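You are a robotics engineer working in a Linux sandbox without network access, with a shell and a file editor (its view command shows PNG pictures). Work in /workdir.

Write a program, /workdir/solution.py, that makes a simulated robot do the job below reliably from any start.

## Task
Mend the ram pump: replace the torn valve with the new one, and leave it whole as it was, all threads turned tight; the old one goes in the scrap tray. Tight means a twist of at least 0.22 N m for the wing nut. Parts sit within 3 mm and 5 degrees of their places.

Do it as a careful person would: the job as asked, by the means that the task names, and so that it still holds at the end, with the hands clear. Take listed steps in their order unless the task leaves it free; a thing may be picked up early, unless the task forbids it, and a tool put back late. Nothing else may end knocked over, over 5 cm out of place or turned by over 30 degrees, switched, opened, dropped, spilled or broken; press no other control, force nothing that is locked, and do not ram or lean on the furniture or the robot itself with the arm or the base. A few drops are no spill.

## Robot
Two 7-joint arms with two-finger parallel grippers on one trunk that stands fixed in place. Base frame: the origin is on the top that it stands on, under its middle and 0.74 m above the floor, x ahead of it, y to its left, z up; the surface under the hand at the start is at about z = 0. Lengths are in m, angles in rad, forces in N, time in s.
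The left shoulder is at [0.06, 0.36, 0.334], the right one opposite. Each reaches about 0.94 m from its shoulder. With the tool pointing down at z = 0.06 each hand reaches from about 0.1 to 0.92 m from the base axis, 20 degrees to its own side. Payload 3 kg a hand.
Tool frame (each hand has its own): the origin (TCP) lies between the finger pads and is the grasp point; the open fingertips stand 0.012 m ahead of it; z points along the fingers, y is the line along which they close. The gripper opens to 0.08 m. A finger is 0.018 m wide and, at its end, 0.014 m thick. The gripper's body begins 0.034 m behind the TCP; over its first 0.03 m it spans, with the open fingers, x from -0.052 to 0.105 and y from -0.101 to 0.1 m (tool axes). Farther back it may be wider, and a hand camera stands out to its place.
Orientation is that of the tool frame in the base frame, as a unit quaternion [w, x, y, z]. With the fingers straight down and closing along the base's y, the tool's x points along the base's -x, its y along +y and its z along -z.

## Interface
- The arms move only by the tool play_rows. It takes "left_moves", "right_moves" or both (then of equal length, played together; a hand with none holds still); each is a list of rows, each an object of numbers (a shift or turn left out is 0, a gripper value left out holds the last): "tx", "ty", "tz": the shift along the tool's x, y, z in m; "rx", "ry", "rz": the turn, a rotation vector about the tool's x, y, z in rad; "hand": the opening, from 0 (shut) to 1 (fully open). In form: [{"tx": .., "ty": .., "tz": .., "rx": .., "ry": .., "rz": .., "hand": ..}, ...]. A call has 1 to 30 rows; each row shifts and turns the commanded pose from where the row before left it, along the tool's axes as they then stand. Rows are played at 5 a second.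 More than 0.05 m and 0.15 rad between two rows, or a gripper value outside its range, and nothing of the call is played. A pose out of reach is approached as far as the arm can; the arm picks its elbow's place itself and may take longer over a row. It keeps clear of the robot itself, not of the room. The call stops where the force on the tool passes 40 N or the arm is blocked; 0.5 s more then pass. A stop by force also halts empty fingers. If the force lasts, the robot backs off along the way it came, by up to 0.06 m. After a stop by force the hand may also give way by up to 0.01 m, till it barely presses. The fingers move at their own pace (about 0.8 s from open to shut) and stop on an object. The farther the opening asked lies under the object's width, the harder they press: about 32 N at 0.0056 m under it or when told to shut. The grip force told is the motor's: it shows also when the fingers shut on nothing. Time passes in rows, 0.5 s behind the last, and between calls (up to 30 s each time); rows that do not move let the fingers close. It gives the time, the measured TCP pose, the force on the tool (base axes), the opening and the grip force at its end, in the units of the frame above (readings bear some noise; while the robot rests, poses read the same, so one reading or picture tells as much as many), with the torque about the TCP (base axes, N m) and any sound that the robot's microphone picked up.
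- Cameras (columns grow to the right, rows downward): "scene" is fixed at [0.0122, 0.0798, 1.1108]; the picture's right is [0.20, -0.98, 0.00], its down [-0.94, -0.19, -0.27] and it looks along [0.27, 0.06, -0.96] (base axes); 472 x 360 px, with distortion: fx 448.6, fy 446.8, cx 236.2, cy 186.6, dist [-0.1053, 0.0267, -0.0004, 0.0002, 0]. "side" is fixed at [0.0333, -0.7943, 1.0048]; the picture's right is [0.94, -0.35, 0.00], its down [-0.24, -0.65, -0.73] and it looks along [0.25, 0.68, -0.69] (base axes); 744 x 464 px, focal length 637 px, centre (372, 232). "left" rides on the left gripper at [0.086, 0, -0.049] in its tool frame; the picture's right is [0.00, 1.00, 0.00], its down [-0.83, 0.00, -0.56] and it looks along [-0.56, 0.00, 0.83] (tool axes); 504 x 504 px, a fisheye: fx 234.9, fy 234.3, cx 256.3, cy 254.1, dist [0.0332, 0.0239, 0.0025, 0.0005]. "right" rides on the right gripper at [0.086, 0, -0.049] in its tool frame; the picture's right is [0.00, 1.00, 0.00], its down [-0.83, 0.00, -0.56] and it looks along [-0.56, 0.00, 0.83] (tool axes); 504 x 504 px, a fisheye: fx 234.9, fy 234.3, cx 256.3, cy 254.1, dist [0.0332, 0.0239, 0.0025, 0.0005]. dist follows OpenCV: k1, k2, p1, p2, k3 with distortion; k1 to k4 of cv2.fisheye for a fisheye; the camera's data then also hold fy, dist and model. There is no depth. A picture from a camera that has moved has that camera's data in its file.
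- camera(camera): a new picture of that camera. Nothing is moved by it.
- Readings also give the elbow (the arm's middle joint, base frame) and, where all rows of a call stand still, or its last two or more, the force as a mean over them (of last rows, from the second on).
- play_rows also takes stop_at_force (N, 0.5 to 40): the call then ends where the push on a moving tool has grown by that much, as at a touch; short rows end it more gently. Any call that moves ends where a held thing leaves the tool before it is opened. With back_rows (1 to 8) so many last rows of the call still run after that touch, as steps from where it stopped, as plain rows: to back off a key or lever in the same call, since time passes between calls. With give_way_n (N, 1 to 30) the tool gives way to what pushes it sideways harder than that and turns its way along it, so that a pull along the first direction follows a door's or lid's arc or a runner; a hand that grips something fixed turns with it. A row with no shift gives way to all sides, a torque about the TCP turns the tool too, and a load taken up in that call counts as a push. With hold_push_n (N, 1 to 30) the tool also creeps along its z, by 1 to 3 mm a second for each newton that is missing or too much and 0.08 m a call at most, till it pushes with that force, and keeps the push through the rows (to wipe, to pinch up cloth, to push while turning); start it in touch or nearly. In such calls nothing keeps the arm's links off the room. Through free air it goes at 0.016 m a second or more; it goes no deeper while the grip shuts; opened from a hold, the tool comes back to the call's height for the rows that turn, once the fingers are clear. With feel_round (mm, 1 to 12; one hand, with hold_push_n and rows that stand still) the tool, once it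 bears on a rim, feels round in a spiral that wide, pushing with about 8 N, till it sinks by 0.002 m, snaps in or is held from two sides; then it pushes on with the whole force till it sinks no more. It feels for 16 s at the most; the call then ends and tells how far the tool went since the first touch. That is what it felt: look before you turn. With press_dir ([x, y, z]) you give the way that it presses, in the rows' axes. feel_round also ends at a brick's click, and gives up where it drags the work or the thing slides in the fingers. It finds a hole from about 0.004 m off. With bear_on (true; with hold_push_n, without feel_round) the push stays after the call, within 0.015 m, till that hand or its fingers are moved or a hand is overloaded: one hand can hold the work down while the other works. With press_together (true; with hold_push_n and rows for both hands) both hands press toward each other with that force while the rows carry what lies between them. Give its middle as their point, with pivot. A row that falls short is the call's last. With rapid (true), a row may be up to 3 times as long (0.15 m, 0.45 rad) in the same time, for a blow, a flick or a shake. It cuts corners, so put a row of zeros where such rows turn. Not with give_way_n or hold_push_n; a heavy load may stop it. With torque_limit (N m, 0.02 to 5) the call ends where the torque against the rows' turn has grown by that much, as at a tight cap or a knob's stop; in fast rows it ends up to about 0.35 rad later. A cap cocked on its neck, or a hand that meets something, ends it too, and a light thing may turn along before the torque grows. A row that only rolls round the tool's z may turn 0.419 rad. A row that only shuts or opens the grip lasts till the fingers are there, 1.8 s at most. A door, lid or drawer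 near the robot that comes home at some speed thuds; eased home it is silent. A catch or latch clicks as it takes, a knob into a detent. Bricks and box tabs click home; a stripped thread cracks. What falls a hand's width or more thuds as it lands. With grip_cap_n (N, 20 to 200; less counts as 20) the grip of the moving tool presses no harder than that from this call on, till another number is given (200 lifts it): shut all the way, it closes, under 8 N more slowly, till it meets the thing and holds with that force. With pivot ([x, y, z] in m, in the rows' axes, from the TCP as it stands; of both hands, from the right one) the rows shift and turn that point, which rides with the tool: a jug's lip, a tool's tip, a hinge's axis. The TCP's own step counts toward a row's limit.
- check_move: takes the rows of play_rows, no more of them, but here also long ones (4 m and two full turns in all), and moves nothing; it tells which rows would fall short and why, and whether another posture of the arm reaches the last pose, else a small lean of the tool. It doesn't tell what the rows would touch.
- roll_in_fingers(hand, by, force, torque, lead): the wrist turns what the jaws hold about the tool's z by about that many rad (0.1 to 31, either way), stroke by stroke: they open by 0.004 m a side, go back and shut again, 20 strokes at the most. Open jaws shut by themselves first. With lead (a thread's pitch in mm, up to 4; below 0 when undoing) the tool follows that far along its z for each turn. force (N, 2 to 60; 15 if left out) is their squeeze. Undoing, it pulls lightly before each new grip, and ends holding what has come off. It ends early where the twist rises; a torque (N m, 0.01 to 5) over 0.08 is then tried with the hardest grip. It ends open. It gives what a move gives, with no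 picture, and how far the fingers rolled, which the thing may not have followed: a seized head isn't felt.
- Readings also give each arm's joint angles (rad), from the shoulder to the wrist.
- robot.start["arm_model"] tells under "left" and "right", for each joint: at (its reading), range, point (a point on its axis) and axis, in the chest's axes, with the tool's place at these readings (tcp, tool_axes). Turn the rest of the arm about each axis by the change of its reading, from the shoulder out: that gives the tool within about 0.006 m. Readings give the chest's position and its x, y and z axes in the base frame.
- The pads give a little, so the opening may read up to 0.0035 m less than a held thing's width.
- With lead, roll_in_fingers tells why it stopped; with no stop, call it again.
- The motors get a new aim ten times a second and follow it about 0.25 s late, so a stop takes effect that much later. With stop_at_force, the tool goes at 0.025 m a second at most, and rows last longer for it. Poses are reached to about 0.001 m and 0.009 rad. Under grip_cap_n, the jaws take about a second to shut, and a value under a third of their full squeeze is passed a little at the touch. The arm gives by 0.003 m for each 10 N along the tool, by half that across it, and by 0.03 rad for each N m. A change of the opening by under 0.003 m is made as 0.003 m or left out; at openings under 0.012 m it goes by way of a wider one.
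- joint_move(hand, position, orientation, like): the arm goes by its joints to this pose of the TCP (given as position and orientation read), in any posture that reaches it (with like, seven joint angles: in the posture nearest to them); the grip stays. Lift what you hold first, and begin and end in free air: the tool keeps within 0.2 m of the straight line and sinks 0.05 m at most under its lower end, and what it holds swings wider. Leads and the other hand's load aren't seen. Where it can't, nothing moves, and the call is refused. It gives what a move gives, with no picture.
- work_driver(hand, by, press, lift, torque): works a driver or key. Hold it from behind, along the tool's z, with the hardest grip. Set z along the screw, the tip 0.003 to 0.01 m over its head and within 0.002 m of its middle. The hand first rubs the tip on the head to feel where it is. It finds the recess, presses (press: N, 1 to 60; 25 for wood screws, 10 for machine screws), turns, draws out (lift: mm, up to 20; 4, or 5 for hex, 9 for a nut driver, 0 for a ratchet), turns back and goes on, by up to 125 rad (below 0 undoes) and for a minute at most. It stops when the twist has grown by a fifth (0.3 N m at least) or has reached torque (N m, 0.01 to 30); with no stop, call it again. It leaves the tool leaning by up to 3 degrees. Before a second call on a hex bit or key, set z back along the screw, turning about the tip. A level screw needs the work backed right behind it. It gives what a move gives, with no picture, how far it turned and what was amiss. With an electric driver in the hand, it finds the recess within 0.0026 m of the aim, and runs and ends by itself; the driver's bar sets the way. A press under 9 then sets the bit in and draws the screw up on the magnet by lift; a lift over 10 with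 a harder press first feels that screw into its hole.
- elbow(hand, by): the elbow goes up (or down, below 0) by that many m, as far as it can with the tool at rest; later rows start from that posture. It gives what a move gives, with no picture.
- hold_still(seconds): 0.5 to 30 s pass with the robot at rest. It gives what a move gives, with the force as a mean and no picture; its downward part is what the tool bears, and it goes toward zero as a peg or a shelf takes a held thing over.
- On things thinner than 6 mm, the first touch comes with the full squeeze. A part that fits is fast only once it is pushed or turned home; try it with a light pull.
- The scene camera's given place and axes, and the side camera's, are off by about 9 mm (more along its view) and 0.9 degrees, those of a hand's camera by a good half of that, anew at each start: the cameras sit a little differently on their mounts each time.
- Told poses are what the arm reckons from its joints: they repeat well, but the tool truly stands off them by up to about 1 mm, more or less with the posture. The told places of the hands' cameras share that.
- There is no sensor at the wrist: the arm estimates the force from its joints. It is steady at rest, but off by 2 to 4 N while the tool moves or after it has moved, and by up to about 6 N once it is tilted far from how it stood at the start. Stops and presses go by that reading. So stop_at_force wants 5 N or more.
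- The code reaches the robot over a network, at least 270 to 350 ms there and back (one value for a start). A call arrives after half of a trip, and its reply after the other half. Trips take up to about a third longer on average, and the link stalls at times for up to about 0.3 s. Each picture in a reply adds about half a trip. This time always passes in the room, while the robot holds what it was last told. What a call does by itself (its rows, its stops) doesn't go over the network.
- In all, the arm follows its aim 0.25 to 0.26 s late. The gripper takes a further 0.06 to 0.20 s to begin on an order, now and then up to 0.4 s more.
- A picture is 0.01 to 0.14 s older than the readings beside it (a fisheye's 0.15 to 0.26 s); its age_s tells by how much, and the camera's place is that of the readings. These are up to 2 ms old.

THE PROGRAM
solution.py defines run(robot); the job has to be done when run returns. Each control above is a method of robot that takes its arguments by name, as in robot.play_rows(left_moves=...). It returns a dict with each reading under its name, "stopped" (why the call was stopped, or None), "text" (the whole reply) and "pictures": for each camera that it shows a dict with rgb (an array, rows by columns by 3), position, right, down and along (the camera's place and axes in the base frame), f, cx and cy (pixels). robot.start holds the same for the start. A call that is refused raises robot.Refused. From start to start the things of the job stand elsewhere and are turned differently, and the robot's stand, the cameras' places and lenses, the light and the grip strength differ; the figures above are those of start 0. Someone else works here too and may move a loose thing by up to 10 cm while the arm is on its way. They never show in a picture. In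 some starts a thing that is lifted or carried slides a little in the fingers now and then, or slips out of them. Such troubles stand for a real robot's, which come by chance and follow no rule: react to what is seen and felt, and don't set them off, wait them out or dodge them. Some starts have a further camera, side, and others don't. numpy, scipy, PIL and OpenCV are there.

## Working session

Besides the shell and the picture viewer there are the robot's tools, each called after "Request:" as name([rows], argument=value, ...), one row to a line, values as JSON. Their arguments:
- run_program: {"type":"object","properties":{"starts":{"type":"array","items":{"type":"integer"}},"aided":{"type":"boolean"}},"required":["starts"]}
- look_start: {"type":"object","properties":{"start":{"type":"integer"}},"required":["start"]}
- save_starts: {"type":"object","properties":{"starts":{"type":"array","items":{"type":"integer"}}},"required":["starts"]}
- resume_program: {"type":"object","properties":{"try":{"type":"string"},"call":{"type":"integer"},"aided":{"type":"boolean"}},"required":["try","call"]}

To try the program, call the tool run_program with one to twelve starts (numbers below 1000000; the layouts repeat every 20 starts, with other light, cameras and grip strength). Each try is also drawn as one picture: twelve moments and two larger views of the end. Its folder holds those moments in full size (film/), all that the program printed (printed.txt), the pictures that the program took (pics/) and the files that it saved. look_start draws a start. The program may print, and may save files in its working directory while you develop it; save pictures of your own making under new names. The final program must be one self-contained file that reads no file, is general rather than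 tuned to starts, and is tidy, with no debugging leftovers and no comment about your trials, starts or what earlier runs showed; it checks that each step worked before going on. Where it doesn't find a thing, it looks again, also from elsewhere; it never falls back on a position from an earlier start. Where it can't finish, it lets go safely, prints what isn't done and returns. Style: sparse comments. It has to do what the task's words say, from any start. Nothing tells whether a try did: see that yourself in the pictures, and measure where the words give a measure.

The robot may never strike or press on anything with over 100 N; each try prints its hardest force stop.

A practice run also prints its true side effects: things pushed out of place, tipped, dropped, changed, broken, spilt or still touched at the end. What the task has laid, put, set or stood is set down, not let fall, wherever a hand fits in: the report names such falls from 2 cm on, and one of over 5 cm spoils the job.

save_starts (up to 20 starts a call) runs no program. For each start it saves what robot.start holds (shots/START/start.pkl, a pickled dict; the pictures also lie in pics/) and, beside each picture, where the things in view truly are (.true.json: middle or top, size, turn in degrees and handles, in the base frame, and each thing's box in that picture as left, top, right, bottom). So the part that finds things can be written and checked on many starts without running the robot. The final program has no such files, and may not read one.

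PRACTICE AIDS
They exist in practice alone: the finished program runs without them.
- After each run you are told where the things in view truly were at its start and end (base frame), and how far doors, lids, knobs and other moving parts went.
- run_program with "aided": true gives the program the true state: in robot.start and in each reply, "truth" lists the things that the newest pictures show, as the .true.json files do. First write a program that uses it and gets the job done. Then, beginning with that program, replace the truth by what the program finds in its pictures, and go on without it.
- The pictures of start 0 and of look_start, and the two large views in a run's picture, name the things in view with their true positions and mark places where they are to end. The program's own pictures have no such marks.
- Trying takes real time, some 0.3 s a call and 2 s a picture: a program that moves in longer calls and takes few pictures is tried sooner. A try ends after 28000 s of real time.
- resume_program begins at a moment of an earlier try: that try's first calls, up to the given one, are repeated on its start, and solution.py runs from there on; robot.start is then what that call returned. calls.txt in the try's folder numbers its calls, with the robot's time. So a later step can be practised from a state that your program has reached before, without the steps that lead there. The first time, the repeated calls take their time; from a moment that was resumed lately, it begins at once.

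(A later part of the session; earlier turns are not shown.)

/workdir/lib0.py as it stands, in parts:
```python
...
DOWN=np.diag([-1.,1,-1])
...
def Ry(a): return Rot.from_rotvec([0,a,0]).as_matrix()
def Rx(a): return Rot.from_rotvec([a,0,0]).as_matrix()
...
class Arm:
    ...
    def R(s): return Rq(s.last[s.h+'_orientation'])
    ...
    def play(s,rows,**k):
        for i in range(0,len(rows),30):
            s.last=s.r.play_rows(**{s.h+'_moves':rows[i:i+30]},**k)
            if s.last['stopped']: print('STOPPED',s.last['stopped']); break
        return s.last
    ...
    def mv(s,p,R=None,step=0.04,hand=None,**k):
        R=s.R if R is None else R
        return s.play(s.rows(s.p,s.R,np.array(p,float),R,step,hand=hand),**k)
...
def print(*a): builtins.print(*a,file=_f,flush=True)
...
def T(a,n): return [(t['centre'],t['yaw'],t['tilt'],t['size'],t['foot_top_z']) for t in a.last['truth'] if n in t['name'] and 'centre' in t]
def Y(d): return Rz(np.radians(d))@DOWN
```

```bash
cd /workdir; python3 - <<'E'
import pickle,numpy as np,cv2
from scipy.spatial.transform import Rotation as Rot
np.set_printoptions(precision=4,suppress=True,linewidth=200)
ims=[]
for s in range(20):
    d=pickle.load(open(f'shots/{s}/start.pkl','rb'))
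    for h in ['right','left']:
        p=d['pictures'][h]; q=d[h+'_orientation']; R=Rot.from_quat(np.roll(q,-1)).as_matrix()
        if s<6 or h=='right' and s%3==0: print(s,h,R.T@(p['position']-d[h+'_position']),R.T@p['along'],p['f'],p['cx'],p['cy'],p['dist'],p['rgb'].shape,q)
    ims.append(cv2.resize(d['pictures']['right']['rgb'][:440,:,::-1],None,fx=0.7,fy=0.7,interpolation=cv2.INTER_AREA))
cv2.imwrite('m0.png',np.vstack([np.hstack(ims[i*5:i*5+5]) for i in range(4)]))
E
```

```text
0 right [ 0.0863  0.     -0.0487] [-0.5617  0.0006  0.8274] 234.9 256.3 254.1 [0.0332 0.0239 0.0025 0.0005] (504, 504, 3) [0.0, 0.0, 1.0, 0.0]
0 left [ 0.0865  0.0001 -0.0479] [-0.562   0.0004  0.8271] 234.9 256.3 254.1 [0.0332 0.0239 0.0025 0.0005] (504, 504, 3) [0.001, 0.001, 1.0, 0.0]
1 right [ 0.0863 -0.0005 -0.0488] [-0.5622 -0.0007  0.827 ] 234.9 256.3 254.1 [0.0332 0.0239 0.0025 0.0005] (504, 504, 3) [0.0, 0.0, 1.0, 0.0]
1 left [ 0.0868 -0.0003 -0.0476] [-0.5626 -0.0013  0.8267] 234.9 256.3 254.1 [0.0332 0.0239 0.0025 0.0005] (504, 504, 3) [0.0, 0.0, 1.0, 0.0]
2 right [ 0.0852 -0.0003 -0.0489] [-0.562  -0.0006  0.8271] 234.9 256.3 254.1 [0.0332 0.0239 0.0025 0.0005] (504, 504, 3) [0.001, 0.001, 1.0, 0.0]
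2 left [ 0.0856 -0.0004 -0.048 ] [-0.5632 -0.0014  0.8263] 234.9 256.3 254.1 [0.0332 0.0239 0.0025 0.0005] (504, 504, 3) [-0.002, 0.001, 1.0, 0.001]
3 right [ 0.0857 -0.0004 -0.0487] [-0.5613  0.0003  0.8276] 234.9 256.3 254.1 [0.0332 0.0239 0.0025 0.0005] (504, 504, 3) [0.0, 0.001, 1.0, 0.0]
3 left [ 0.0859 -0.0004 -0.0481] [-0.5609 -0.0006  0.828 ] 234.9 256.3 254.1 [0.0332 0.0239 0.0025 0.0005] (504, 504, 3) [-0.001, 0.001, 1.0, 0.0]
4 right [ 0.0854 -0.0002 -0.0489] [-0.5624  0.0017  0.8269] 234.9 256.3 254.1 [0.0332 0.0239 0.0025 0.0005] (504, 504, 3) [0.0, 0.001, 1.0, 0.0]
4 left [ 0.0855 -0.0004 -0.0481] [-0.5622  0.0014  0.827 ] 234.9 256.3 254.1 [0.0332 0.0239 0.0025 0.0005] (504, 504, 3) [0.0, -0.001, 1.0, -0.001]
5 right [ 0.0856  0.0006 -0.0488] [-0.562  -0.0013  0.8272] 234.9 256.3 254.1 [0.0332 0.0239 0.0025 0.0005] (504, 504, 3) [0.0, 0.0, 1.0, 0.001]
5 left [ 0.0855  0.     -0.048 ] [-0.5625 -0.0007  0.8268] 234.9 256.3 254.1 [0.0332 0.0239 0.0025 0.0005] (504, 504, 3) [0.0, 0.0, 1.0, 0.0]
6 right [ 0.0859  0.0002 -0.0488] [-0.5627 -0.0007  0.8266] 234.9 256.3 254.1 [0.0332 0.0239 0.0025 0.0005] (504, 504, 3) [0.0, 0.0, 1.0, 0.0]
9 right [ 0.0857  0.0006 -0.0491] [-0.5617 -0.0006  0.8274] 234.9 256.3 254.1 [0.0332 0.0239 0.0025 0.0005] (504, 504, 3) [0.001, 0.0, 1.0, 0.0]
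12 right [ 0.0852  0.0005 -0.0491] [-0.561  -0.0007  0.8278] 234.9 256.3 254.1 [0.0332 0.0239 0.0025 0.0005] (504, 504, 3) [0.001, 0.0, 1.0, 0.0]
15 right [ 0.0855 -0.0001 -0.049 ] [-0.5631 -0.0003  0.8264] 234.9 256.3 254.1 [0.0332 0.0239 0.0025 0.0005] (504, 504, 3) [0.0, 0.0, 1.0, 0.0]
18 right [ 0.0854  0.0002 -0.0487] [-0.5618 -0.0007  0.8273] 234.9 256.3 254.1 [0.0332 0.0239 0.0025 0.0005] (504, 504, 3) [0.0, 0.0, 1.0, 0.0]
```

View /workdir/m0.png

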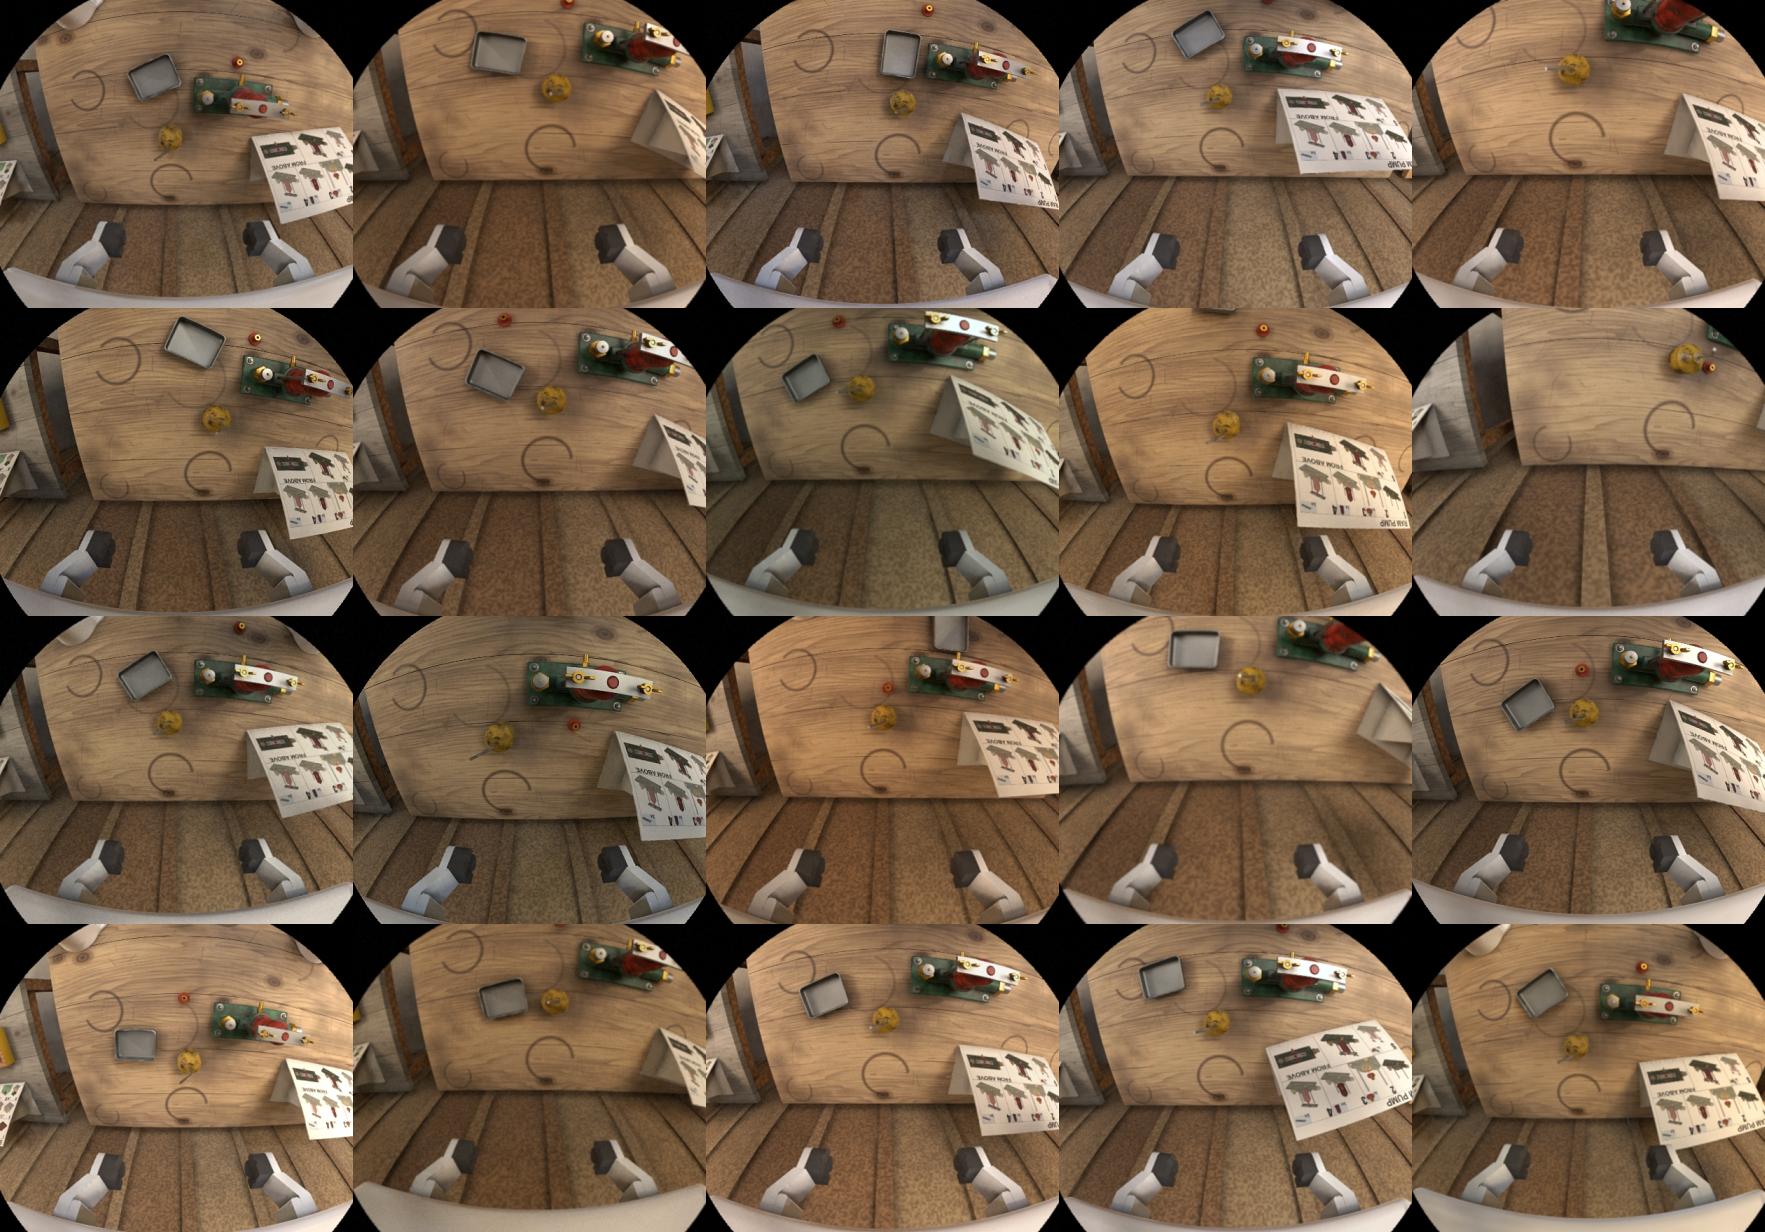

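```bash
cd /workdir; cat >> lib0.py <<'E'
import cv2
REC=[]
def shot(a,tag):
    r=a.r.camera(camera=a.h); p=dict(r['pictures'][a.h]); rgb=p.pop('rgb')
    REC.append(dict(tag=tag,cam=p,png=cv2.imencode('.png',rgb)[1],read={k:v for k,v in r.items() if k not in('pictures','text')}))
    pickle.dump(REC,open('rec.pkl','wb'))
E
cat lib0.py > solution.py; cat >> solution.py <<'E'
def run(robot):
    a=Arm(robot,'right'); b=Arm(robot,'left')
    c=np.array([t['centre'] for t in robot.start['truth'] if t['name']=='yoke bar'][0]); c[2]=0
    b.mv([0.33,0.58,0.48],DOWN)
    a.mv([0.30,-0.22,0.42],Y(0)); shot(a,'s1')
    a.mv([0.27,0.08,0.42],Y(0),hand=0.5); shot(a,'s2')
    a.mv(c+[0.06,0,0.40],Y(0),hand=1); shot(a,'s3')
    a.mv(c+[0,0,0.27],Y(0),hand=0.7); shot(a,'c0')
    a.mv(c+[0,0,0.27],Y(90),hand=0.25); shot(a,'c90')
    a.mv(c+[0,0,0.27],Y(179),hand=1); shot(a,'c180')
    a.mv(c+[0.04,-0.15,0.40],Y(170),hand=0.5); shot(a,'s4')
    a.mv(c+[0.0,-0.05,0.30],Rx(0.5)@Y(90)); shot(a,'t1')
    a.mv(c+[0.0,0.03,0.30],Rx(-0.45)@Y(90),hand=0); shot(a,'t2')
    a.mv(c+[0.03,0,0.30],Ry(0.45)@Y(0),hand=1); shot(a,'t3')
    a.mv(c+[-0.03,0,0.28],Ry(-0.4)@Y(0)); shot(a,'t4')
    a.mv(c+[0,0,0.28],Y(-70)); shot(a,'c-70')
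E
```

```text
(no output)
```

Request:
run_program(starts=[0,2,3,7,9,11,13,16], aided=true)

```text
start 0: the program ran to its end; ended at 39 s after 25 calls; force stops 0; side effects: none; picture: runs/011_start0/film.png
truly, at the start (base frame, m): new valve middle [0.263, 0.118, 0.011], turned -72.0 degrees; air dome middle [0.37, 0.12, 0.132], turned -90.0 degrees; yoke bar middle [0.37, 0.12, 0.187], turned -90.0 degrees; wing nut middle [0.37, 0.175, 0.202], turned -90.0 degrees; wing nut middle [0.37, 0.065, 0.202], turned -90.0 degrees; ram scrap top [0.316, -0.123, 0.004], turned -68.0 degrees; leaflet middle [0.551, 0.419, 0.133], turned -79.0 degrees; tin oiler middle [0.5, -0.08, 0.088], turned -86.0 degrees
truly, at the end (base frame, m): new valve middle [0.263, 0.118, 0.011], turned -72.0 degrees; air dome middle [0.37, 0.12, 0.132], turned -90.0 degrees; yoke bar middle [0.37, 0.12, 0.187], turned -90.0 degrees; wing nut middle [0.37, 0.175, 0.202], turned -90.0 degrees; wing nut middle [0.37, 0.065, 0.202], turned -90.0 degrees; ram scrap top [0.316, -0.123, 0.004], turned -68.0 degrees; tin oiler middle [0.5, -0.08, 0.088], turned -86.0 degrees; scrap tray middle [0.316, -0.123, 0.014], turned -68.0 degrees; leaflet middle [0.551, 0.419, 0.133], turned -79.0 degrees

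start 2: the program ran to its end; ended at 41 s after 25 calls; force stops 0; side effects: none; picture: runs/011_start2/film.png
truly, at the start (base frame, m): new valve middle [0.217, -0.065, 0.011], turned 17.0 degrees; air dome middle [0.37, 0.07, 0.132], turned -90.0 degrees; yoke bar middle [0.37, 0.07, 0.187], turned -90.0 degrees; wing nut middle [0.37, 0.125, 0.202], turned -90.0 degrees; wing nut middle [0.37, 0.015, 0.202], turned -90.0 degrees; ram scrap top [0.359, -0.141, 0.004], turned 174.0 degrees; leaflet middle [0.653, 0.259, 0.133], turned -100.0 degrees; tin oiler middle [0.5, -0.13, 0.088], turned -86.0 degrees
truly, at the end (base frame, m): new valve middle [0.217, -0.065, 0.011], turned 17.0 degrees; air dome middle [0.37, 0.07, 0.132], turned -90.0 degrees; yoke bar middle [0.37, 0.07, 0.187], turned -90.0 degrees; wing nut middle [0.37, 0.125, 0.202], turned -90.0 degrees; wing nut middle [0.37, 0.015, 0.202], turned -90.0 degrees; ram scrap top [0.359, -0.141, 0.004], turned 174.0 degrees; tin oiler middle [0.5, -0.13, 0.088], turned -86.0 degrees; scrap tray middle [0.359, -0.141, 0.014], turned 174.0 degrees; leaflet middle [0.653, 0.259, 0.133], turned -100.0 degrees

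start 3: the program ran to its end; ended at 38 s after 25 calls; force stops 0; side effects: none; picture: runs/011_start3/film.png
truly, at the start (base frame, m): new valve middle [0.142, 0.106, 0.011], turned 94.0 degrees; air dome middle [0.32, 0.17, 0.132], turned -90.0 degrees; yoke bar middle [0.32, 0.17, 0.187], turned -90.0 degrees; wing nut middle [0.32, 0.225, 0.202], turned -90.0 degrees; wing nut middle [0.32, 0.115, 0.202], turned -90.0 degrees; ram scrap top [0.26, -0.091, 0.004], turned -62.0 degrees; leaflet middle [0.505, 0.364, 0.133], turned -86.0 degrees
truly, at the end (base frame, m): new valve middle [0.142, 0.106, 0.011], turned 94.0 degrees; air dome middle [0.32, 0.17, 0.132], turned -90.0 degrees; yoke bar middle [0.32, 0.17, 0.187], turned -90.0 degrees; wing nut middle [0.32, 0.225, 0.202], turned -90.0 degrees; wing nut middle [0.32, 0.115, 0.202], turned -90.0 degrees; ram scrap top [0.26, -0.091, 0.004], turned -62.0 degrees; leaflet middle [0.505, 0.364, 0.133], turned -86.0 degrees; tin oiler middle [0.45, -0.03, 0.088], turned -86.0 degrees; scrap tray middle [0.26, -0.091, 0.014], turned -62.0 degrees

start 7: the program ran to its end; ended at 38 s after 25 calls; force stops 0; side effects: none; picture: runs/011_start7/film.png
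truly, at the start (base frame, m): new valve middle [0.2, -0.044, 0.011], turned 165.0 degrees; air dome middle [0.27, 0.22, 0.132], turned -90.0 degrees; yoke bar middle [0.27, 0.22, 0.187], turned -90.0 degrees; wing nut middle [0.27, 0.275, 0.202], turned -90.0 degrees; wing nut middle [0.27, 0.165, 0.202], turned -90.0 degrees; ram scrap top [0.354, -0.147, 0.004], turned -68.0 degrees; leaflet middle [0.49, 0.451, 0.133], turned -104.0 degrees; tin oiler middle [0.4, 0.02, 0.088], turned -86.0 degrees
truly, at the end (base frame, m): new valve middle [0.2, -0.044, 0.011], turned 165.0 degrees; air dome middle [0.27, 0.22, 0.132], turned -90.0 degrees; yoke bar middle [0.27, 0.22, 0.187], turned -90.0 degrees; wing nut middle [0.27, 0.275, 0.202], turned -90.0 degrees; wing nut middle [0.27, 0.165, 0.202], turned -90.0 degrees; ram scrap top [0.354, -0.147, 0.004], turned -68.0 degrees; tin oiler middle [0.4, 0.02, 0.088], turned -86.0 degrees; leaflet middle [0.49, 0.451, 0.133], turned -104.0 degrees

start 9: the program ran to its end; ended at 40 s after 25 calls; force stops 0; side effects: none; picture: runs/011_start9/film.png
truly, at the start (base frame, m): new valve middle [0.401, -0.044, 0.011], turned -125.0 degrees; air dome middle [0.27, 0.07, 0.132], turned -90.0 degrees; yoke bar middle [0.27, 0.07, 0.187], turned -90.0 degrees; wing nut middle [0.27, 0.125, 0.202], turned -90.0 degrees; wing nut middle [0.27, 0.015, 0.202], turned -90.0 degrees; ram scrap top [0.2, -0.259, 0.004], turned -121.0 degrees; leaflet middle [0.454, 0.436, 0.133], turned -93.0 degrees
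truly, at the end (base frame, m): new valve middle [0.401, -0.044, 0.011], turned -125.0 degrees; air dome middle [0.27, 0.07, 0.132], turned -90.0 degrees; yoke bar middle [0.27, 0.07, 0.187], turned -90.0 degrees; wing nut middle [0.27, 0.125, 0.202], turned -90.0 degrees; wing nut middle [0.27, 0.015, 0.202], turned -90.0 degrees; ram scrap top [0.2, -0.259, 0.004], turned -121.0 degrees; tin oiler middle [0.4, -0.13, 0.088], turned -86.0 degrees; scrap tray middle [0.2, -0.259, 0.014], turned -121.0 degrees; leaflet middle [0.454, 0.436, 0.133], turned -93.0 degrees

start 11: the program ran to its end; ended at 38 s after 25 calls; force stops 0; side effects: none; picture: runs/011_start11/film.png
truly, at the start (base frame, m): new valve middle [0.474, 0.162, 0.011], turned 88.0 degrees; air dome middle [0.37, 0.17, 0.132], turned -90.0 degrees; yoke bar middle [0.37, 0.17, 0.187], turned -90.0 degrees; wing nut middle [0.37, 0.225, 0.202], turned -90.0 degrees; wing nut middle [0.37, 0.115, 0.202], turned -90.0 degrees; ram scrap top [0.118, 0.106, 0.004], turned 74.0 degrees; tin oiler middle [0.5, -0.03, 0.088], turned -86.0 degrees; leaflet middle [0.597, 0.481, 0.133], turned -96.0 degrees
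truly, at the end (base frame, m): new valve middle [0.474, 0.162, 0.011], turned 88.0 degrees; air dome middle [0.37, 0.17, 0.132], turned -90.0 degrees; yoke bar middle [0.37, 0.17, 0.187], turned -90.0 degrees; wing nut middle [0.37, 0.225, 0.202], turned -90.0 degrees; wing nut middle [0.37, 0.115, 0.202], turned -90.0 degrees; ram scrap top [0.118, 0.106, 0.004], turned 74.0 degrees; tin oiler middle [0.5, -0.03, 0.088], turned -86.0 degrees; scrap tray middle [0.118, 0.106, 0.014], turned 74.0 degrees; leaflet middle [0.597, 0.481, 0.133], turned -96.0 degrees

start 13: the program ran to its end; ended at 39 s after 25 calls; force stops 0; side effects: none; picture: runs/011_start13/film.png
truly, at the start (base frame, m): new valve middle [0.132, -0.074, 0.011], turned 72.0 degrees; air dome middle [0.27, 0.12, 0.132], turned -90.0 degrees; yoke bar middle [0.27, 0.12, 0.187], turned -90.0 degrees; wing nut middle [0.27, 0.175, 0.202], turned -90.0 degrees; wing nut middle [0.27, 0.065, 0.202], turned -90.0 degrees; ram scrap top [0.307, -0.225, 0.004], turned -97.0 degrees; leaflet middle [0.482, 0.517, 0.133], turned -106.0 degrees; tin oiler middle [0.4, -0.08, 0.088], turned -86.0 degrees
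truly, at the end (base frame, m): new valve middle [0.132, -0.074, 0.011], turned 72.0 degrees; air dome middle [0.27, 0.12, 0.132], turned -90.0 degrees; yoke bar middle [0.27, 0.12, 0.187], turned -90.0 degrees; wing nut middle [0.27, 0.175, 0.202], turned -90.0 degrees; wing nut middle [0.27, 0.065, 0.202], turned -90.0 degrees; ram scrap top [0.307, -0.225, 0.004], turned -97.0 degrees; tin oiler middle [0.4, -0.08, 0.088], turned -86.0 degrees; leaflet middle [0.482, 0.517, 0.133], turned -106.0 degrees; scrap tray middle [0.307, -0.225, 0.014], turned -97.0 degrees

start 16: the program ran to its end; ended at 41 s after 25 calls; force stops 0; side effects: none; picture: runs/011_start16/film.png
truly, at the start (base frame, m): new valve middle [0.256, -0.068, 0.011], turned 100.0 degrees; air dome middle [0.37, 0.12, 0.132], turned -90.0 degrees; yoke bar middle [0.37, 0.12, 0.187], turned -90.0 degrees; wing nut middle [0.37, 0.175, 0.202], turned -90.0 degrees; wing nut middle [0.37, 0.065, 0.202], turned -90.0 degrees; ram scrap top [0.491, -0.227, 0.004], turned -80.0 degrees; tin oiler middle [0.5, -0.08, 0.088], turned -86.0 degrees
truly, at the end (base frame, m): new valve middle [0.256, -0.068, 0.011], turned 100.0 degrees; air dome middle [0.37, 0.12, 0.132], turned -90.0 degrees; yoke bar middle [0.37, 0.12, 0.187], turned -90.0 degrees; wing nut middle [0.37, 0.175, 0.202], turned -90.0 degrees; wing nut middle [0.37, 0.065, 0.202], turned -90.0 degrees; ram scrap top [0.491, -0.227, 0.004], turned -80.0 degrees; tin oiler middle [0.5, -0.08, 0.088], turned -86.0 degrees
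```

```bash
cd /workdir; ls runs; cat runs/01[1-8]*/log.txt
```

```text
002_start0
003_start0
004_start0
005_start0
006_start0
007_start0
008_start0
009_start0
010_start0
011_start0
011_start11
011_start13
011_start16
011_start2
011_start3
011_start7
011_start9
```

```bash
cd /workdir; cat > v0.py <<'E'
import pickle,numpy as np,cv2
from scipy.spatial.transform import Rotation as Rot
np.set_printoptions(precision=4,suppress=True,linewidth=200)
def load(run):
    recs=pickle.load(open(f'runs/{run}/rec.pkl','rb'))
    for r in recs: r['cam']['rgb']=cv2.imdecode(r['png'],1)
    return recs
E
python3 - <<'E'
from v0 import *
for run in ['011_start0','011_start2']:
  for r in load(run):
    d=r['read'];p=r['cam'];h='right';q=d[h+'_orientation']; R=Rot.from_quat(np.roll(q,-1)).as_matrix()
    C=np.array([p['right'],p['down'],p['along']]).T
    M=np.array([[0,1,0],[-0.8271,0,-0.562],[-0.562,0,0.8271]]).T
    R2=C@M.T
    print(r['tag'],R2.T@(p['position']-d[h+'_position']),Rot.from_matrix(R.T@R2).as_rotvec(),p['age_s'],d['right_width'],d['right_joint angles'])
E
```

```text
Traceback (most recent call last):
  File "<stdin>", line 4, in <module>
KeyError: 'right_orientation'
```

```bash
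cd /workdir; python3 - <<'E'
from v0 import *
r=load('011_start0')[0]; print(r['read'].keys()); print(r['cam'].keys())
E
```

```text
dict_keys(['stopped', 'taken', 'truth'])
dict_keys(['position', 'right', 'down', 'along', 'f', 'cx', 'cy', 'fy', 'dist', 'model', 'age_s', 'rgb'])
```

```bash
cd /workdir; python3 - <<'E'
from v0 import *
import json,glob,re
print(load('011_start0')[0]['read']['taken'])
M=np.array([[0,1,0],[-0.8271,0,-0.562],[-0.562,0,0.8271]]).T
L=[l for l in open('runs/002_start0/printed.txt') if l.startswith('go')][3:]
for l,f in zip(L,sorted(glob.glob('runs/002_start0/pics/*right.json'))[1:]):
    pos,q=[eval(x) for x in re.findall(r'\[.*?\]',l)[:2]]
    p=json.load(open(f)); R=Rot.from_quat(np.roll(q,-1)).as_matrix()
    C=np.array([p['right'],p['down'],p['along']]).T; R2=C@M.T
    print(pos,R2.T@(np.array(p['position'])-pos),Rot.from_matrix(R.T@R2).as_rotvec())
for s in range(8):
    d=pickle.load(open(f'shots/{s}/start.pkl','rb'))
    for h in ['right','left']:
        p=d['pictures'][h]; C=np.array([p['right'],p['down'],p['along']]).T; R2=C@M.T
        m=d['arm_model'][h]
        print(s,h,R2.T@(p['position']-d[h+'_position']), np.array(m['tcp'])+d['chest position']-d[h+'_position'])
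E
```

```text
[0.3697, 0.1205, 0.3997] [ 0.0859  0.0001 -0.0484] [-0.0045  0.0001 -0.0016]
[0.37, 0.1203, 0.3002] [ 0.0861 -0.0003 -0.0491] [-0.0006  0.0004  0.0001]
[0.3708, 0.0649, 0.2496] [ 0.0865 -0.0007 -0.0491] [ 0.0029  0.0006 -0.0017]
[0.3702, 0.0649, 0.2308] [ 0.0865 -0.0001 -0.0486] [-0.0007  0.0003  0.0002]
[0.3693, 0.1197, 0.2584] [ 0.0867  0.0001 -0.0498] [-0.0043 -0.0016 -0.0014]
[0.2698, 0.1193, 0.2605] [ 0.0865  0.0001 -0.0489] [0.0011 0.0034 0.0001]
[0.2794, 0.1197, 0.1603] [ 0.0864 -0.0001 -0.0493] [-0.001   0.0018 -0.0006]
[0.2802, 0.1209, 0.0998] [ 0.086  -0.0004 -0.0491] [-0.0017  0.0008 -0.0004]
[0.2636, 0.1173, 0.0701] [ 0.0866  0.0001 -0.0488] [ 0.0002 -0.0009  0.0004]
[0.2633, 0.1179, 0.0349] [ 0.0869 -0.0003 -0.0488] [-0.0018 -0.0005 -0.001 ]
0 right [ 0.0863  0.     -0.0487] [ 0.0003  0.0002 -0.0001]
0 left [ 0.0865  0.0002 -0.0479] [-0.0001  0.0001  0.    ]
1 right [ 0.0863 -0.0006 -0.0488] [ 0.     -0.     -0.0001]
1 left [ 0.0868 -0.0004 -0.0477] [-0.0003  0.0001  0.    ]
2 right [ 0.0852 -0.0003 -0.0489] [0.0002 0.0003 0.0001]
2 left [ 0.0855 -0.0005 -0.0481] [0.     0.0003 0.0001]
3 right [ 0.0857 -0.0003 -0.0486] [-0.0001  0.0001  0.    ]
3 left [ 0.086  -0.0004 -0.048 ] [-0.0003  0.0002  0.0001]
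4 right [ 0.0854  0.     -0.0489] [-0.0001 -0.0001 -0.0001]
4 left [ 0.0855 -0.0003 -0.0481] [-0.0001  0.     -0.0002]
5 right [ 0.0856  0.0004 -0.0488] [ 0.0002  0.0003 -0.0001]
5 left [ 0.0855 -0.0001 -0.048 ] [-0.0001  0.      0.    ]
6 right [ 0.0859  0.0001 -0.0489] [ 0.     -0.0001  0.0002]
6 left [ 0.0855  0.0002 -0.0486] [-0.0001 -0.0001  0.0003]
7 right [ 0.0864 -0.0003 -0.0487] [0.     0.0001 0.    ]
7 left [ 0.0861 -0.0001 -0.048 ] [0.     0.0001 0.0002]
```

```bash
cd /workdir; python3 - <<'E'
s=open('lib0.py').read()
s=s.replace("def shot(a,tag):\n","def shot(a,tag):\n    a.play([{}]*2)\n").replace("read={k:v for k,v in r.items() if k not in('pictures','text')}","truth=r.get('truth'),read={k:v for k,v in a.last.items() if k not in('pictures','text','truth')}")
open('lib0.py','w').write(s)
t=open('solution.py').read(); open('solution.py','w').write(s+t[t.index('def run('):])
E
rm -rf runs/011*
```

```text
(no output)
```

Request:
run_program(starts=[0,2,7,9,11,13], aided=true)

```text
start 0: the program ran to its end; ended at 54 s after 37 calls; force stops 0; side effects: none; picture: runs/012_start0/film.png
truly, at the start (base frame, m): new valve middle [0.263, 0.118, 0.011], turned -72.0 degrees; air dome middle [0.37, 0.12, 0.132], turned -90.0 degrees; yoke bar middle [0.37, 0.12, 0.187], turned -90.0 degrees; wing nut middle [0.37, 0.175, 0.202], turned -90.0 degrees; wing nut middle [0.37, 0.065, 0.202], turned -90.0 degrees; ram scrap top [0.316, -0.123, 0.004], turned -68.0 degrees; leaflet middle [0.551, 0.419, 0.133], turned -79.0 degrees; tin oiler middle [0.5, -0.08, 0.088], turned -86.0 degrees
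truly, at the end (base frame, m): new valve middle [0.263, 0.118, 0.011], turned -72.0 degrees; air dome middle [0.37, 0.12, 0.132], turned -90.0 degrees; yoke bar middle [0.37, 0.12, 0.187], turned -90.0 degrees; wing nut middle [0.37, 0.175, 0.202], turned -90.0 degrees; wing nut middle [0.37, 0.065, 0.202], turned -90.0 degrees; ram scrap top [0.316, -0.123, 0.004], turned -68.0 degrees; tin oiler middle [0.5, -0.08, 0.088], turned -86.0 degrees; scrap tray middle [0.316, -0.123, 0.014], turned -68.0 degrees; leaflet middle [0.551, 0.419, 0.133], turned -79.0 degrees

start 2: the program ran to its end; ended at 56 s after 37 calls; force stops 0; side effects: none; picture: runs/012_start2/film.png
truly, at the start (base frame, m): new valve middle [0.217, -0.065, 0.011], turned 17.0 degrees; air dome middle [0.37, 0.07, 0.132], turned -90.0 degrees; yoke bar middle [0.37, 0.07, 0.187], turned -90.0 degrees; wing nut middle [0.37, 0.125, 0.202], turned -90.0 degrees; wing nut middle [0.37, 0.015, 0.202], turned -90.0 degrees; ram scrap top [0.359, -0.141, 0.004], turned 174.0 degrees; leaflet middle [0.653, 0.259, 0.133], turned -100.0 degrees; tin oiler middle [0.5, -0.13, 0.088], turned -86.0 degrees
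truly, at the end (base frame, m): new valve middle [0.217, -0.065, 0.011], turned 17.0 degrees; air dome middle [0.37, 0.07, 0.132], turned -90.0 degrees; yoke bar middle [0.37, 0.07, 0.187], turned -90.0 degrees; wing nut middle [0.37, 0.125, 0.202], turned -90.0 degrees; wing nut middle [0.37, 0.015, 0.202], turned -90.0 degrees; ram scrap top [0.359, -0.141, 0.004], turned 174.0 degrees; tin oiler middle [0.5, -0.13, 0.088], turned -86.0 degrees; scrap tray middle [0.359, -0.141, 0.014], turned 174.0 degrees; leaflet middle [0.653, 0.259, 0.133], turned -100.0 degrees

start 7: the program ran to its end; ended at 53 s after 37 calls; force stops 0; side effects: none; picture: runs/012_start7/film.png
truly, at the start (base frame, m): new valve middle [0.2, -0.044, 0.011], turned 165.0 degrees; air dome middle [0.27, 0.22, 0.132], turned -90.0 degrees; yoke bar middle [0.27, 0.22, 0.187], turned -90.0 degrees; wing nut middle [0.27, 0.275, 0.202], turned -90.0 degrees; wing nut middle [0.27, 0.165, 0.202], turned -90.0 degrees; ram scrap top [0.354, -0.147, 0.004], turned -68.0 degrees; leaflet middle [0.49, 0.451, 0.133], turned -104.0 degrees; tin oiler middle [0.4, 0.02, 0.088], turned -86.0 degrees
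truly, at the end (base frame, m): new valve middle [0.2, -0.044, 0.011], turned 165.0 degrees; air dome middle [0.27, 0.22, 0.132], turned -90.0 degrees; yoke bar middle [0.27, 0.22, 0.187], turned -90.0 degrees; wing nut middle [0.27, 0.275, 0.202], turned -90.0 degrees; wing nut middle [0.27, 0.165, 0.202], turned -90.0 degrees; ram scrap top [0.354, -0.147, 0.004], turned -68.0 degrees; tin oiler middle [0.4, 0.02, 0.088], turned -86.0 degrees; leaflet middle [0.49, 0.451, 0.133], turned -104.0 degrees

start 9: the program ran to its end; ended at 55 s after 37 calls; force stops 0; side effects: none; picture: runs/012_start9/film.png
truly, at the start (base frame, m): new valve middle [0.401, -0.044, 0.011], turned -125.0 degrees; air dome middle [0.27, 0.07, 0.132], turned -90.0 degrees; yoke bar middle [0.27, 0.07, 0.187], turned -90.0 degrees; wing nut middle [0.27, 0.125, 0.202], turned -90.0 degrees; wing nut middle [0.27, 0.015, 0.202], turned -90.0 degrees; ram scrap top [0.2, -0.259, 0.004], turned -121.0 degrees; leaflet middle [0.454, 0.436, 0.133], turned -93.0 degrees
truly, at the end (base frame, m): new valve middle [0.401, -0.044, 0.011], turned -125.0 degrees; air dome middle [0.27, 0.07, 0.132], turned -90.0 degrees; yoke bar middle [0.27, 0.07, 0.187], turned -90.0 degrees; wing nut middle [0.27, 0.125, 0.202], turned -90.0 degrees; wing nut middle [0.27, 0.015, 0.202], turned -90.0 degrees; ram scrap top [0.2, -0.259, 0.004], turned -121.0 degrees; tin oiler middle [0.4, -0.13, 0.088], turned -86.0 degrees; scrap tray middle [0.2, -0.259, 0.014], turned -121.0 degrees; leaflet middle [0.454, 0.436, 0.133], turned -93.0 degrees

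start 11: the program ran to its end; ended at 53 s after 37 calls; force stops 0; side effects: none; picture: runs/012_start11/film.png
truly, at the start (base frame, m): new valve middle [0.474, 0.162, 0.011], turned 88.0 degrees; air dome middle [0.37, 0.17, 0.132], turned -90.0 degrees; yoke bar middle [0.37, 0.17, 0.187], turned -90.0 degrees; wing nut middle [0.37, 0.225, 0.202], turned -90.0 degrees; wing nut middle [0.37, 0.115, 0.202], turned -90.0 degrees; ram scrap top [0.118, 0.106, 0.004], turned 74.0 degrees; tin oiler middle [0.5, -0.03, 0.088], turned -86.0 degrees; leaflet middle [0.597, 0.481, 0.133], turned -96.0 degrees
truly, at the end (base frame, m): new valve middle [0.474, 0.162, 0.011], turned 88.0 degrees; air dome middle [0.37, 0.17, 0.132], turned -90.0 degrees; yoke bar middle [0.37, 0.17, 0.187], turned -90.0 degrees; wing nut middle [0.37, 0.225, 0.202], turned -90.0 degrees; wing nut middle [0.37, 0.115, 0.202], turned -90.0 degrees; ram scrap top [0.118, 0.106, 0.004], turned 74.0 degrees; tin oiler middle [0.5, -0.03, 0.088], turned -86.0 degrees; scrap tray middle [0.118, 0.106, 0.014], turned 74.0 degrees; leaflet middle [0.597, 0.481, 0.133], turned -96.0 degrees

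start 13: the program ran to its end; ended at 54 s after 37 calls; force stops 0; side effects: none; picture: runs/012_start13/film.png
truly, at the start (base frame, m): new valve middle [0.132, -0.074, 0.011], turned 72.0 degrees; air dome middle [0.27, 0.12, 0.132], turned -90.0 degrees; yoke bar middle [0.27, 0.12, 0.187], turned -90.0 degrees; wing nut middle [0.27, 0.175, 0.202], turned -90.0 degrees; wing nut middle [0.27, 0.065, 0.202], turned -90.0 degrees; ram scrap top [0.307, -0.225, 0.004], turned -97.0 degrees; leaflet middle [0.482, 0.517, 0.133], turned -106.0 degrees; tin oiler middle [0.4, -0.08, 0.088], turned -86.0 degrees
truly, at the end (base frame, m): new valve middle [0.132, -0.074, 0.011], turned 72.0 degrees; air dome middle [0.27, 0.12, 0.132], turned -90.0 degrees; yoke bar middle [0.27, 0.12, 0.187], turned -90.0 degrees; wing nut middle [0.27, 0.175, 0.202], turned -90.0 degrees; wing nut middle [0.27, 0.065, 0.202], turned -90.0 degrees; ram scrap top [0.307, -0.225, 0.004], turned -97.0 degrees; tin oiler middle [0.4, -0.08, 0.088], turned -86.0 degrees; leaflet middle [0.482, 0.517, 0.133], turned -106.0 degrees; scrap tray middle [0.307, -0.225, 0.014], turned -97.0 degrees
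```

```bash
cd /workdir; python3 - <<'E'
from v0 import *
for run in ['012_start0','012_start2']:
  for r in load(run):
    d=r['read'];p=r['cam'];h='right';q=d[h+'_orientation']; R=Rot.from_quat(np.roll(q,-1)).as_matrix()
    C=np.array([p['right'],p['down'],p['along']]).T
    M=np.array([[0,1,0],[-0.8271,0,-0.562],[-0.562,0,0.8271]]).T
    R2=C@M.T
    print(r['tag'],R2.T@(p['position']-d[h+'_position']),Rot.from_matrix(R.T@R2).as_rotvec(),d['right_width'])
E
```

```text
s1 [ 0.0863  0.     -0.049 ] [-0.0012  0.0005 -0.0015] 0.0801
s2 [ 0.0866  0.0001 -0.049 ] [-0.001   0.0003 -0.0013] 0.0399
s3 [ 0.0866  0.0001 -0.0487] [-0.001   0.0002 -0.0012] 0.0801
c0 [ 0.0867  0.0003 -0.049 ] [-0.0017 -0.0009 -0.0007] 0.0561
c90 [ 0.0858  0.0006 -0.0488] [-0.001  -0.001  -0.0001] 0.0201
c180 [ 0.0856  0.0005 -0.049 ] [ 0.     -0.0007 -0.0006] 0.0795
s4 [ 0.0855  0.0002 -0.0488] [ 0.0017 -0.0014 -0.0002] 0.0396
t1 [ 0.0861  0.0005 -0.049 ] [ 0.0004 -0.0006 -0.0008] 0.0396
t2 [ 0.0859  0.0007 -0.0486] [ 0.     -0.0012 -0.0007] 0.0
t3 [ 0.0863 -0.0002 -0.0488] [0.0002 0.0008 0.0004] 0.0795
t4 [ 0.0869 -0.0001 -0.0489] [-0.0018  0.0003  0.0015] 0.0795
c-70 [ 0.086  -0.0006 -0.0484] [ 0.0002  0.0006 -0.0015] 0.0795
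s1 [ 0.0855 -0.0002 -0.0487] [0.0005 0.0003 0.0001] 0.0799
s2 [ 0.0854 -0.     -0.0488] [-0.0001  0.0001  0.0015] 0.0401
s3 [ 0.0854 -0.0002 -0.0488] [-0.0003 -0.0016  0.0018] 0.0799
c0 [ 0.0856 -0.0001 -0.049 ] [-0.0009 -0.0014  0.0018] 0.0561
c90 [ 0.0859 -0.0006 -0.049 ] [0.0006 0.0003 0.0012] 0.0201
c180 [ 0.0864  0.     -0.0486] [-0.0011  0.0007  0.0001] 0.0799
s4 [ 0.0865 -0.     -0.0488] [0.0006 0.0011 0.0017] 0.0401
t1 [ 0.0861 -0.0005 -0.0489] [ 0.0005  0.0007 -0.0003] 0.0401
t2 [ 0.0859 -0.0004 -0.0488] [-0.      0.0002  0.0013] 0.0
t3 [ 0.0856 -0.0002 -0.049 ] [ 0.0005 -0.0016  0.0012] 0.0796
t4 [ 0.0853 -0.0001 -0.049 ] [ 0.0014 -0.0017 -0.    ] 0.0796
c-70 [ 0.0858  0.0007 -0.0488] [ 0.0003 -0.0017  0.0009] 0.0796
```

```bash
cd /workdir; cat > vis.py <<'E'
import pickle,numpy as np,cv2
from scipy.spatial.transform import Rotation as Rot
from scipy.optimize import least_squares
np.set_printoptions(precision=4,suppress=True,linewidth=200)
def rv(v): return cv2.Rodrigues(np.array(v,float))[0]
def H(R=np.eye(3),p=(0,0,0)):
    T=np.eye(4);T[:3,:3]=R;T[:3,3]=p;return T
def ap(T,P): return P@T[:3,:3].T+T[:3,3]
inv=np.linalg.inv
MOUNT=H(np.array([[0,1,0],[-0.8271,0,-0.5620],[-0.5620,0,0.8271]]).T,(0.0861,0,-0.0489))
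def delta(x): return H(rv(x[3:6]),x[:3])
class View:
    def __init__(s,p,width=0.08):
        s.rgb=p['rgb'];s.f=np.array([p['f'],p.get('fy',p['f'])]);s.c=np.array([p['cx'],p['cy']]);s.k=np.array(p['dist']);s.width=width
        U,_,Vt=np.linalg.svd(np.array([p['right'],p['down'],p['along']]).T)
        s.told=H(U@Vt,p['position']); s.tool=s.told@inv(MOUNT); s.T=s.told
    def mount(s,x): s.T=s.told@delta(x)
    def pix(s,Q):
        r=np.maximum(np.hypot(Q[...,0],Q[...,1]),1e-9);t=np.arctan2(r,Q[...,2]);t2=t*t;k=s.k
        d=t*(1+t2*(k[0]+t2*(k[1]+t2*(k[2]+t2*k[3]))))
        return Q[...,:2]*(d/r)[...,None]*s.f+s.c
    def proj(s,P): return s.pix((P-s.T[:3,3])@s.T[:3,:3])
    def rays_c(s,uv):
        m=(np.array(uv,float)-s.c)/s.f;d=np.maximum(np.linalg.norm(m,axis=-1),1e-9);t=d.copy();k=s.k
        for _ in range(12):
            t2=t*t;t=d/(1+t2*(k[0]+t2*(k[1]+t2*(k[2]+t2*k[3]))))
        return np.concatenate([m*(np.sin(t)/d)[...,None],np.cos(t)[...,None]],-1)
    def hit(s,uv,z):
        r=s.rays_c(uv)@s.T[:3,:3].T;o=s.T[:3,3]
        return o+r*((z-o[2])/r[...,2])[...,None]
    def top(s,c,half,res,z=0,img=None):
        g=np.arange(-half,half,res);X,Y=np.meshgrid(c[0]+g,c[1]+g,indexing='ij')
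        uv=s.proj(np.stack([X,Y,X*0+z],-1)).astype(np.float32)
        return cv2.remap(s.rgb if img is None else img,uv[...,0],uv[...,1],cv2.INTER_LINEAR),uv
def load(run):
    recs=pickle.load(open(f'runs/{run}/rec.pkl','rb'));out={}
    for r in recs:
        r['cam']['rgb']=cv2.imdecode(r['png'],1); v=View(r['cam'],r['read']['right_width']); v.truth=r['truth'];v.read=r['read'];out[r['tag']]=v
    return out
def truth(v,n): return [t for t in v.truth if n in t['name']]
E
cat > ba.py <<'E'
from vis import *
import sys,itertools
def wood(v):
    f=cv2.GaussianBlur(v.rgb.astype(np.float32),(0,0),1.0)+4
    a=np.log(f[...,0]/f[...,1]);b=np.log(f[...,2]/f[...,1])
    m=(a>0.1)&(b<-0.1);m[310:]=0
    a0,b0=np.median(a[m]),np.median(b[m])
    w=(np.abs(a-a0)<0.12)&(np.abs(b-b0)<0.13);w[300:]=0
    yy,xx=np.mgrid[:504,:504];w&=np.hypot(xx-256,yy-254)<265
    return w.astype(np.float32)
def matches(vs,c,search):
    res=0.001;half=0.3;tops=[]
    for v in vs:
        g=np.log(v.rgb.astype(np.float32).mean(2)+5)
        t,uv=v.top(c,half,res,img=g);w,_=v.top(c,half,res,img=wood(v))
        t=cv2.GaussianBlur(t,(0,0),1.0)-cv2.GaussianBlur(t,(0,0),5)
        sc=np.linalg.norm(np.gradient(uv,axis=0),axis=-1);sc=np.minimum(sc,np.linalg.norm(np.gradient(uv,axis=1),axis=-1))
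        w=cv2.erode(((w>0.9)&(sc>0.3)).astype(np.uint8),np.ones((49,49)),borderValue=0)
        tops.append((t,uv,w))
    out=[];r=18
    for i,j in itertools.combinations(range(len(vs)),2):
        (a,ua,wa),(b,ub,wb)=tops[i],tops[j];m=wa&wb
        m[:r+search+2]=0;m[-r-search-2:]=0;m[:,:r+search+2]=0;m[:,-r-search-2:]=0
        pts=cv2.goodFeaturesToTrack(a,40,0.05,15,mask=m,blockSize=21)
        for x,y in ([] if pts is None else pts[:,0].astype(int)):
            n=cv2.matchTemplate(b[y-r-search:y+r+search+1,x-r-search:x+r+search+1],a[y-r:y+r+1,x-r:x+r+1],cv2.TM_CCOEFF_NORMED)
            py,px=np.unravel_index(n.argmax(),n.shape)
            if n.max()<0.6 or min(px,py)<1 or max(px,py)>=2*search: continue
            q=n[py-1:py+2,px-1:px+2];g=np.array([q[2,1]-q[0,1],q[1,2]-q[1,0]])/2
            xy=(q[2,2]+q[0,0]-q[0,2]-q[2,0])/4
            Hs=-np.array([[q[2,1]+q[0,1]-2*q[1,1],xy],[xy,q[1,2]+q[1,0]-2*q[1,1]]])
            if np.linalg.eigvalsh(Hs)[0]<0.005: continue
            d=np.linalg.solve(Hs,g)+[py-search,px-search]
            P=np.array([c[0]-half+y*res,c[1]-half+x*res,0]);Q=P+[d[0]*res,d[1]*res,0]
            out.append((i,j,vs[i].rays_c(vs[i].proj(P)),vs[j].rays_c(vs[j].proj(Q)),np.linalg.cholesky(Hs/0.05).T))
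    return out
def calib(vs,c,free_z=True,verbose=False):
    x=np.zeros(9)
    for search in (18,6,4):
        for v in vs: v.mount(x)
        M=matches(vs,c,search);I,J,A,B,W=[np.array(k) for k in zip(*M)];told=np.array([v.told for v in vs])
        def f(x):
            T=told@delta(x);n=np.array([x[7],x[8],1])
            def hit(I,A):
                r=np.einsum('nij,nj->ni',T[I,:3,:3],A);o=T[I,:3,3]
                return (o+r*((x[6]-(o-c)@n)/(r@n))[:,None])[:,:2]
            return np.r_[np.einsum('nij,nj->ni',W,hit(I,A)-hit(J,B)).ravel()*1000,x[6]*(1 if free_z else 1e5),x[7:]*300]
        s=least_squares(f,x,loss='cauchy',f_scale=1.5 if search>10 else 0.4,x_scale=0.001);x=s.x
    for v in vs: v.mount(x)
    return x,len(M),np.median(np.abs(s.fun))
if __name__=='__main__':
  C={}
  for s in [0,2,7,9,11,13]:
    V=load(f'012_start{s}');c=np.array(truth(V['c0'],'yoke')[0]['centre']);c[2]=0
    x,n,e=calib(list(V.values()),c);print(s,x*1000,n,e);C[s]=x
    x,n,e=calib([V[k] for k in ['s1','s2','s3','c0','c90','c180','s4']],c,False);print('  ',x*1000,n,e)
  pickle.dump(C,open('calib.pkl','wb'))
E
time python3 ba.py
```

```text
0 [-2.921   4.0484 -3.2288  3.6721 -0.2138  2.5388 -0.1578 -0.0304 -0.7552] 1716 0.28073771589041746
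   [-2.8213  4.3911 -3.4037  4.0507 -0.43    2.4575 -0.      0.2087 -0.4398] 629 0.28552804006179844
2 [ 1.8392 -1.4511 -5.4889  3.1825 18.3096 -5.6221  0.0496 -1.9758  0.5139] 1530 0.31182456727536007
   [ 1.7778 -1.3735 -5.3788  3.3881 18.6608 -5.5442 -0.     -1.3973  0.63  ] 514 0.3424472440958394
7 [ 5.4281  4.2706 -0.9092  0.2492  0.1193 -0.4649  0.1081  1.126  -2.54  ] 1853 0.31788727291892094
   [ 5.5201  4.4364 -1.1273  0.3578 -0.1334 -0.1353  0.      1.0885 -0.6383] 655 0.2912292891056207
9 [ 0.7021  4.1219 -2.4154  2.1453 -0.4602  2.735  -0.0245 -1.2109 -0.2598] 1932 0.3220574124994563
   [ 0.5641  4.4794 -2.6024  2.6374 -0.6828  4.043  -0.     -1.708   1.4944] 659 0.27494254487466974
11 [-2.3838 -0.5929  2.4768 -1.0606 -4.1172  3.4505 -0.3856  2.1567  0.6596] 1788 0.3341045400177787
   [-2.4183 -0.0379  2.1563 -0.5671 -4.1055  3.903   0.      2.5542  1.4174] 587 0.304861587860236
13 [ 2.3141 -0.03   -3.629   4.8873  5.6496  3.9108  0.3229 -0.1924 -2.6649] 1925 0.34679493996028593
   [ 2.4793 -0.1139 -3.1382  5.2493  5.5463  4.0069 -0.     -1.3927 -2.6618] 664 0.3358878949884928
real	0m50.315s
user	0m52.359s
sys	0m3.288s
```

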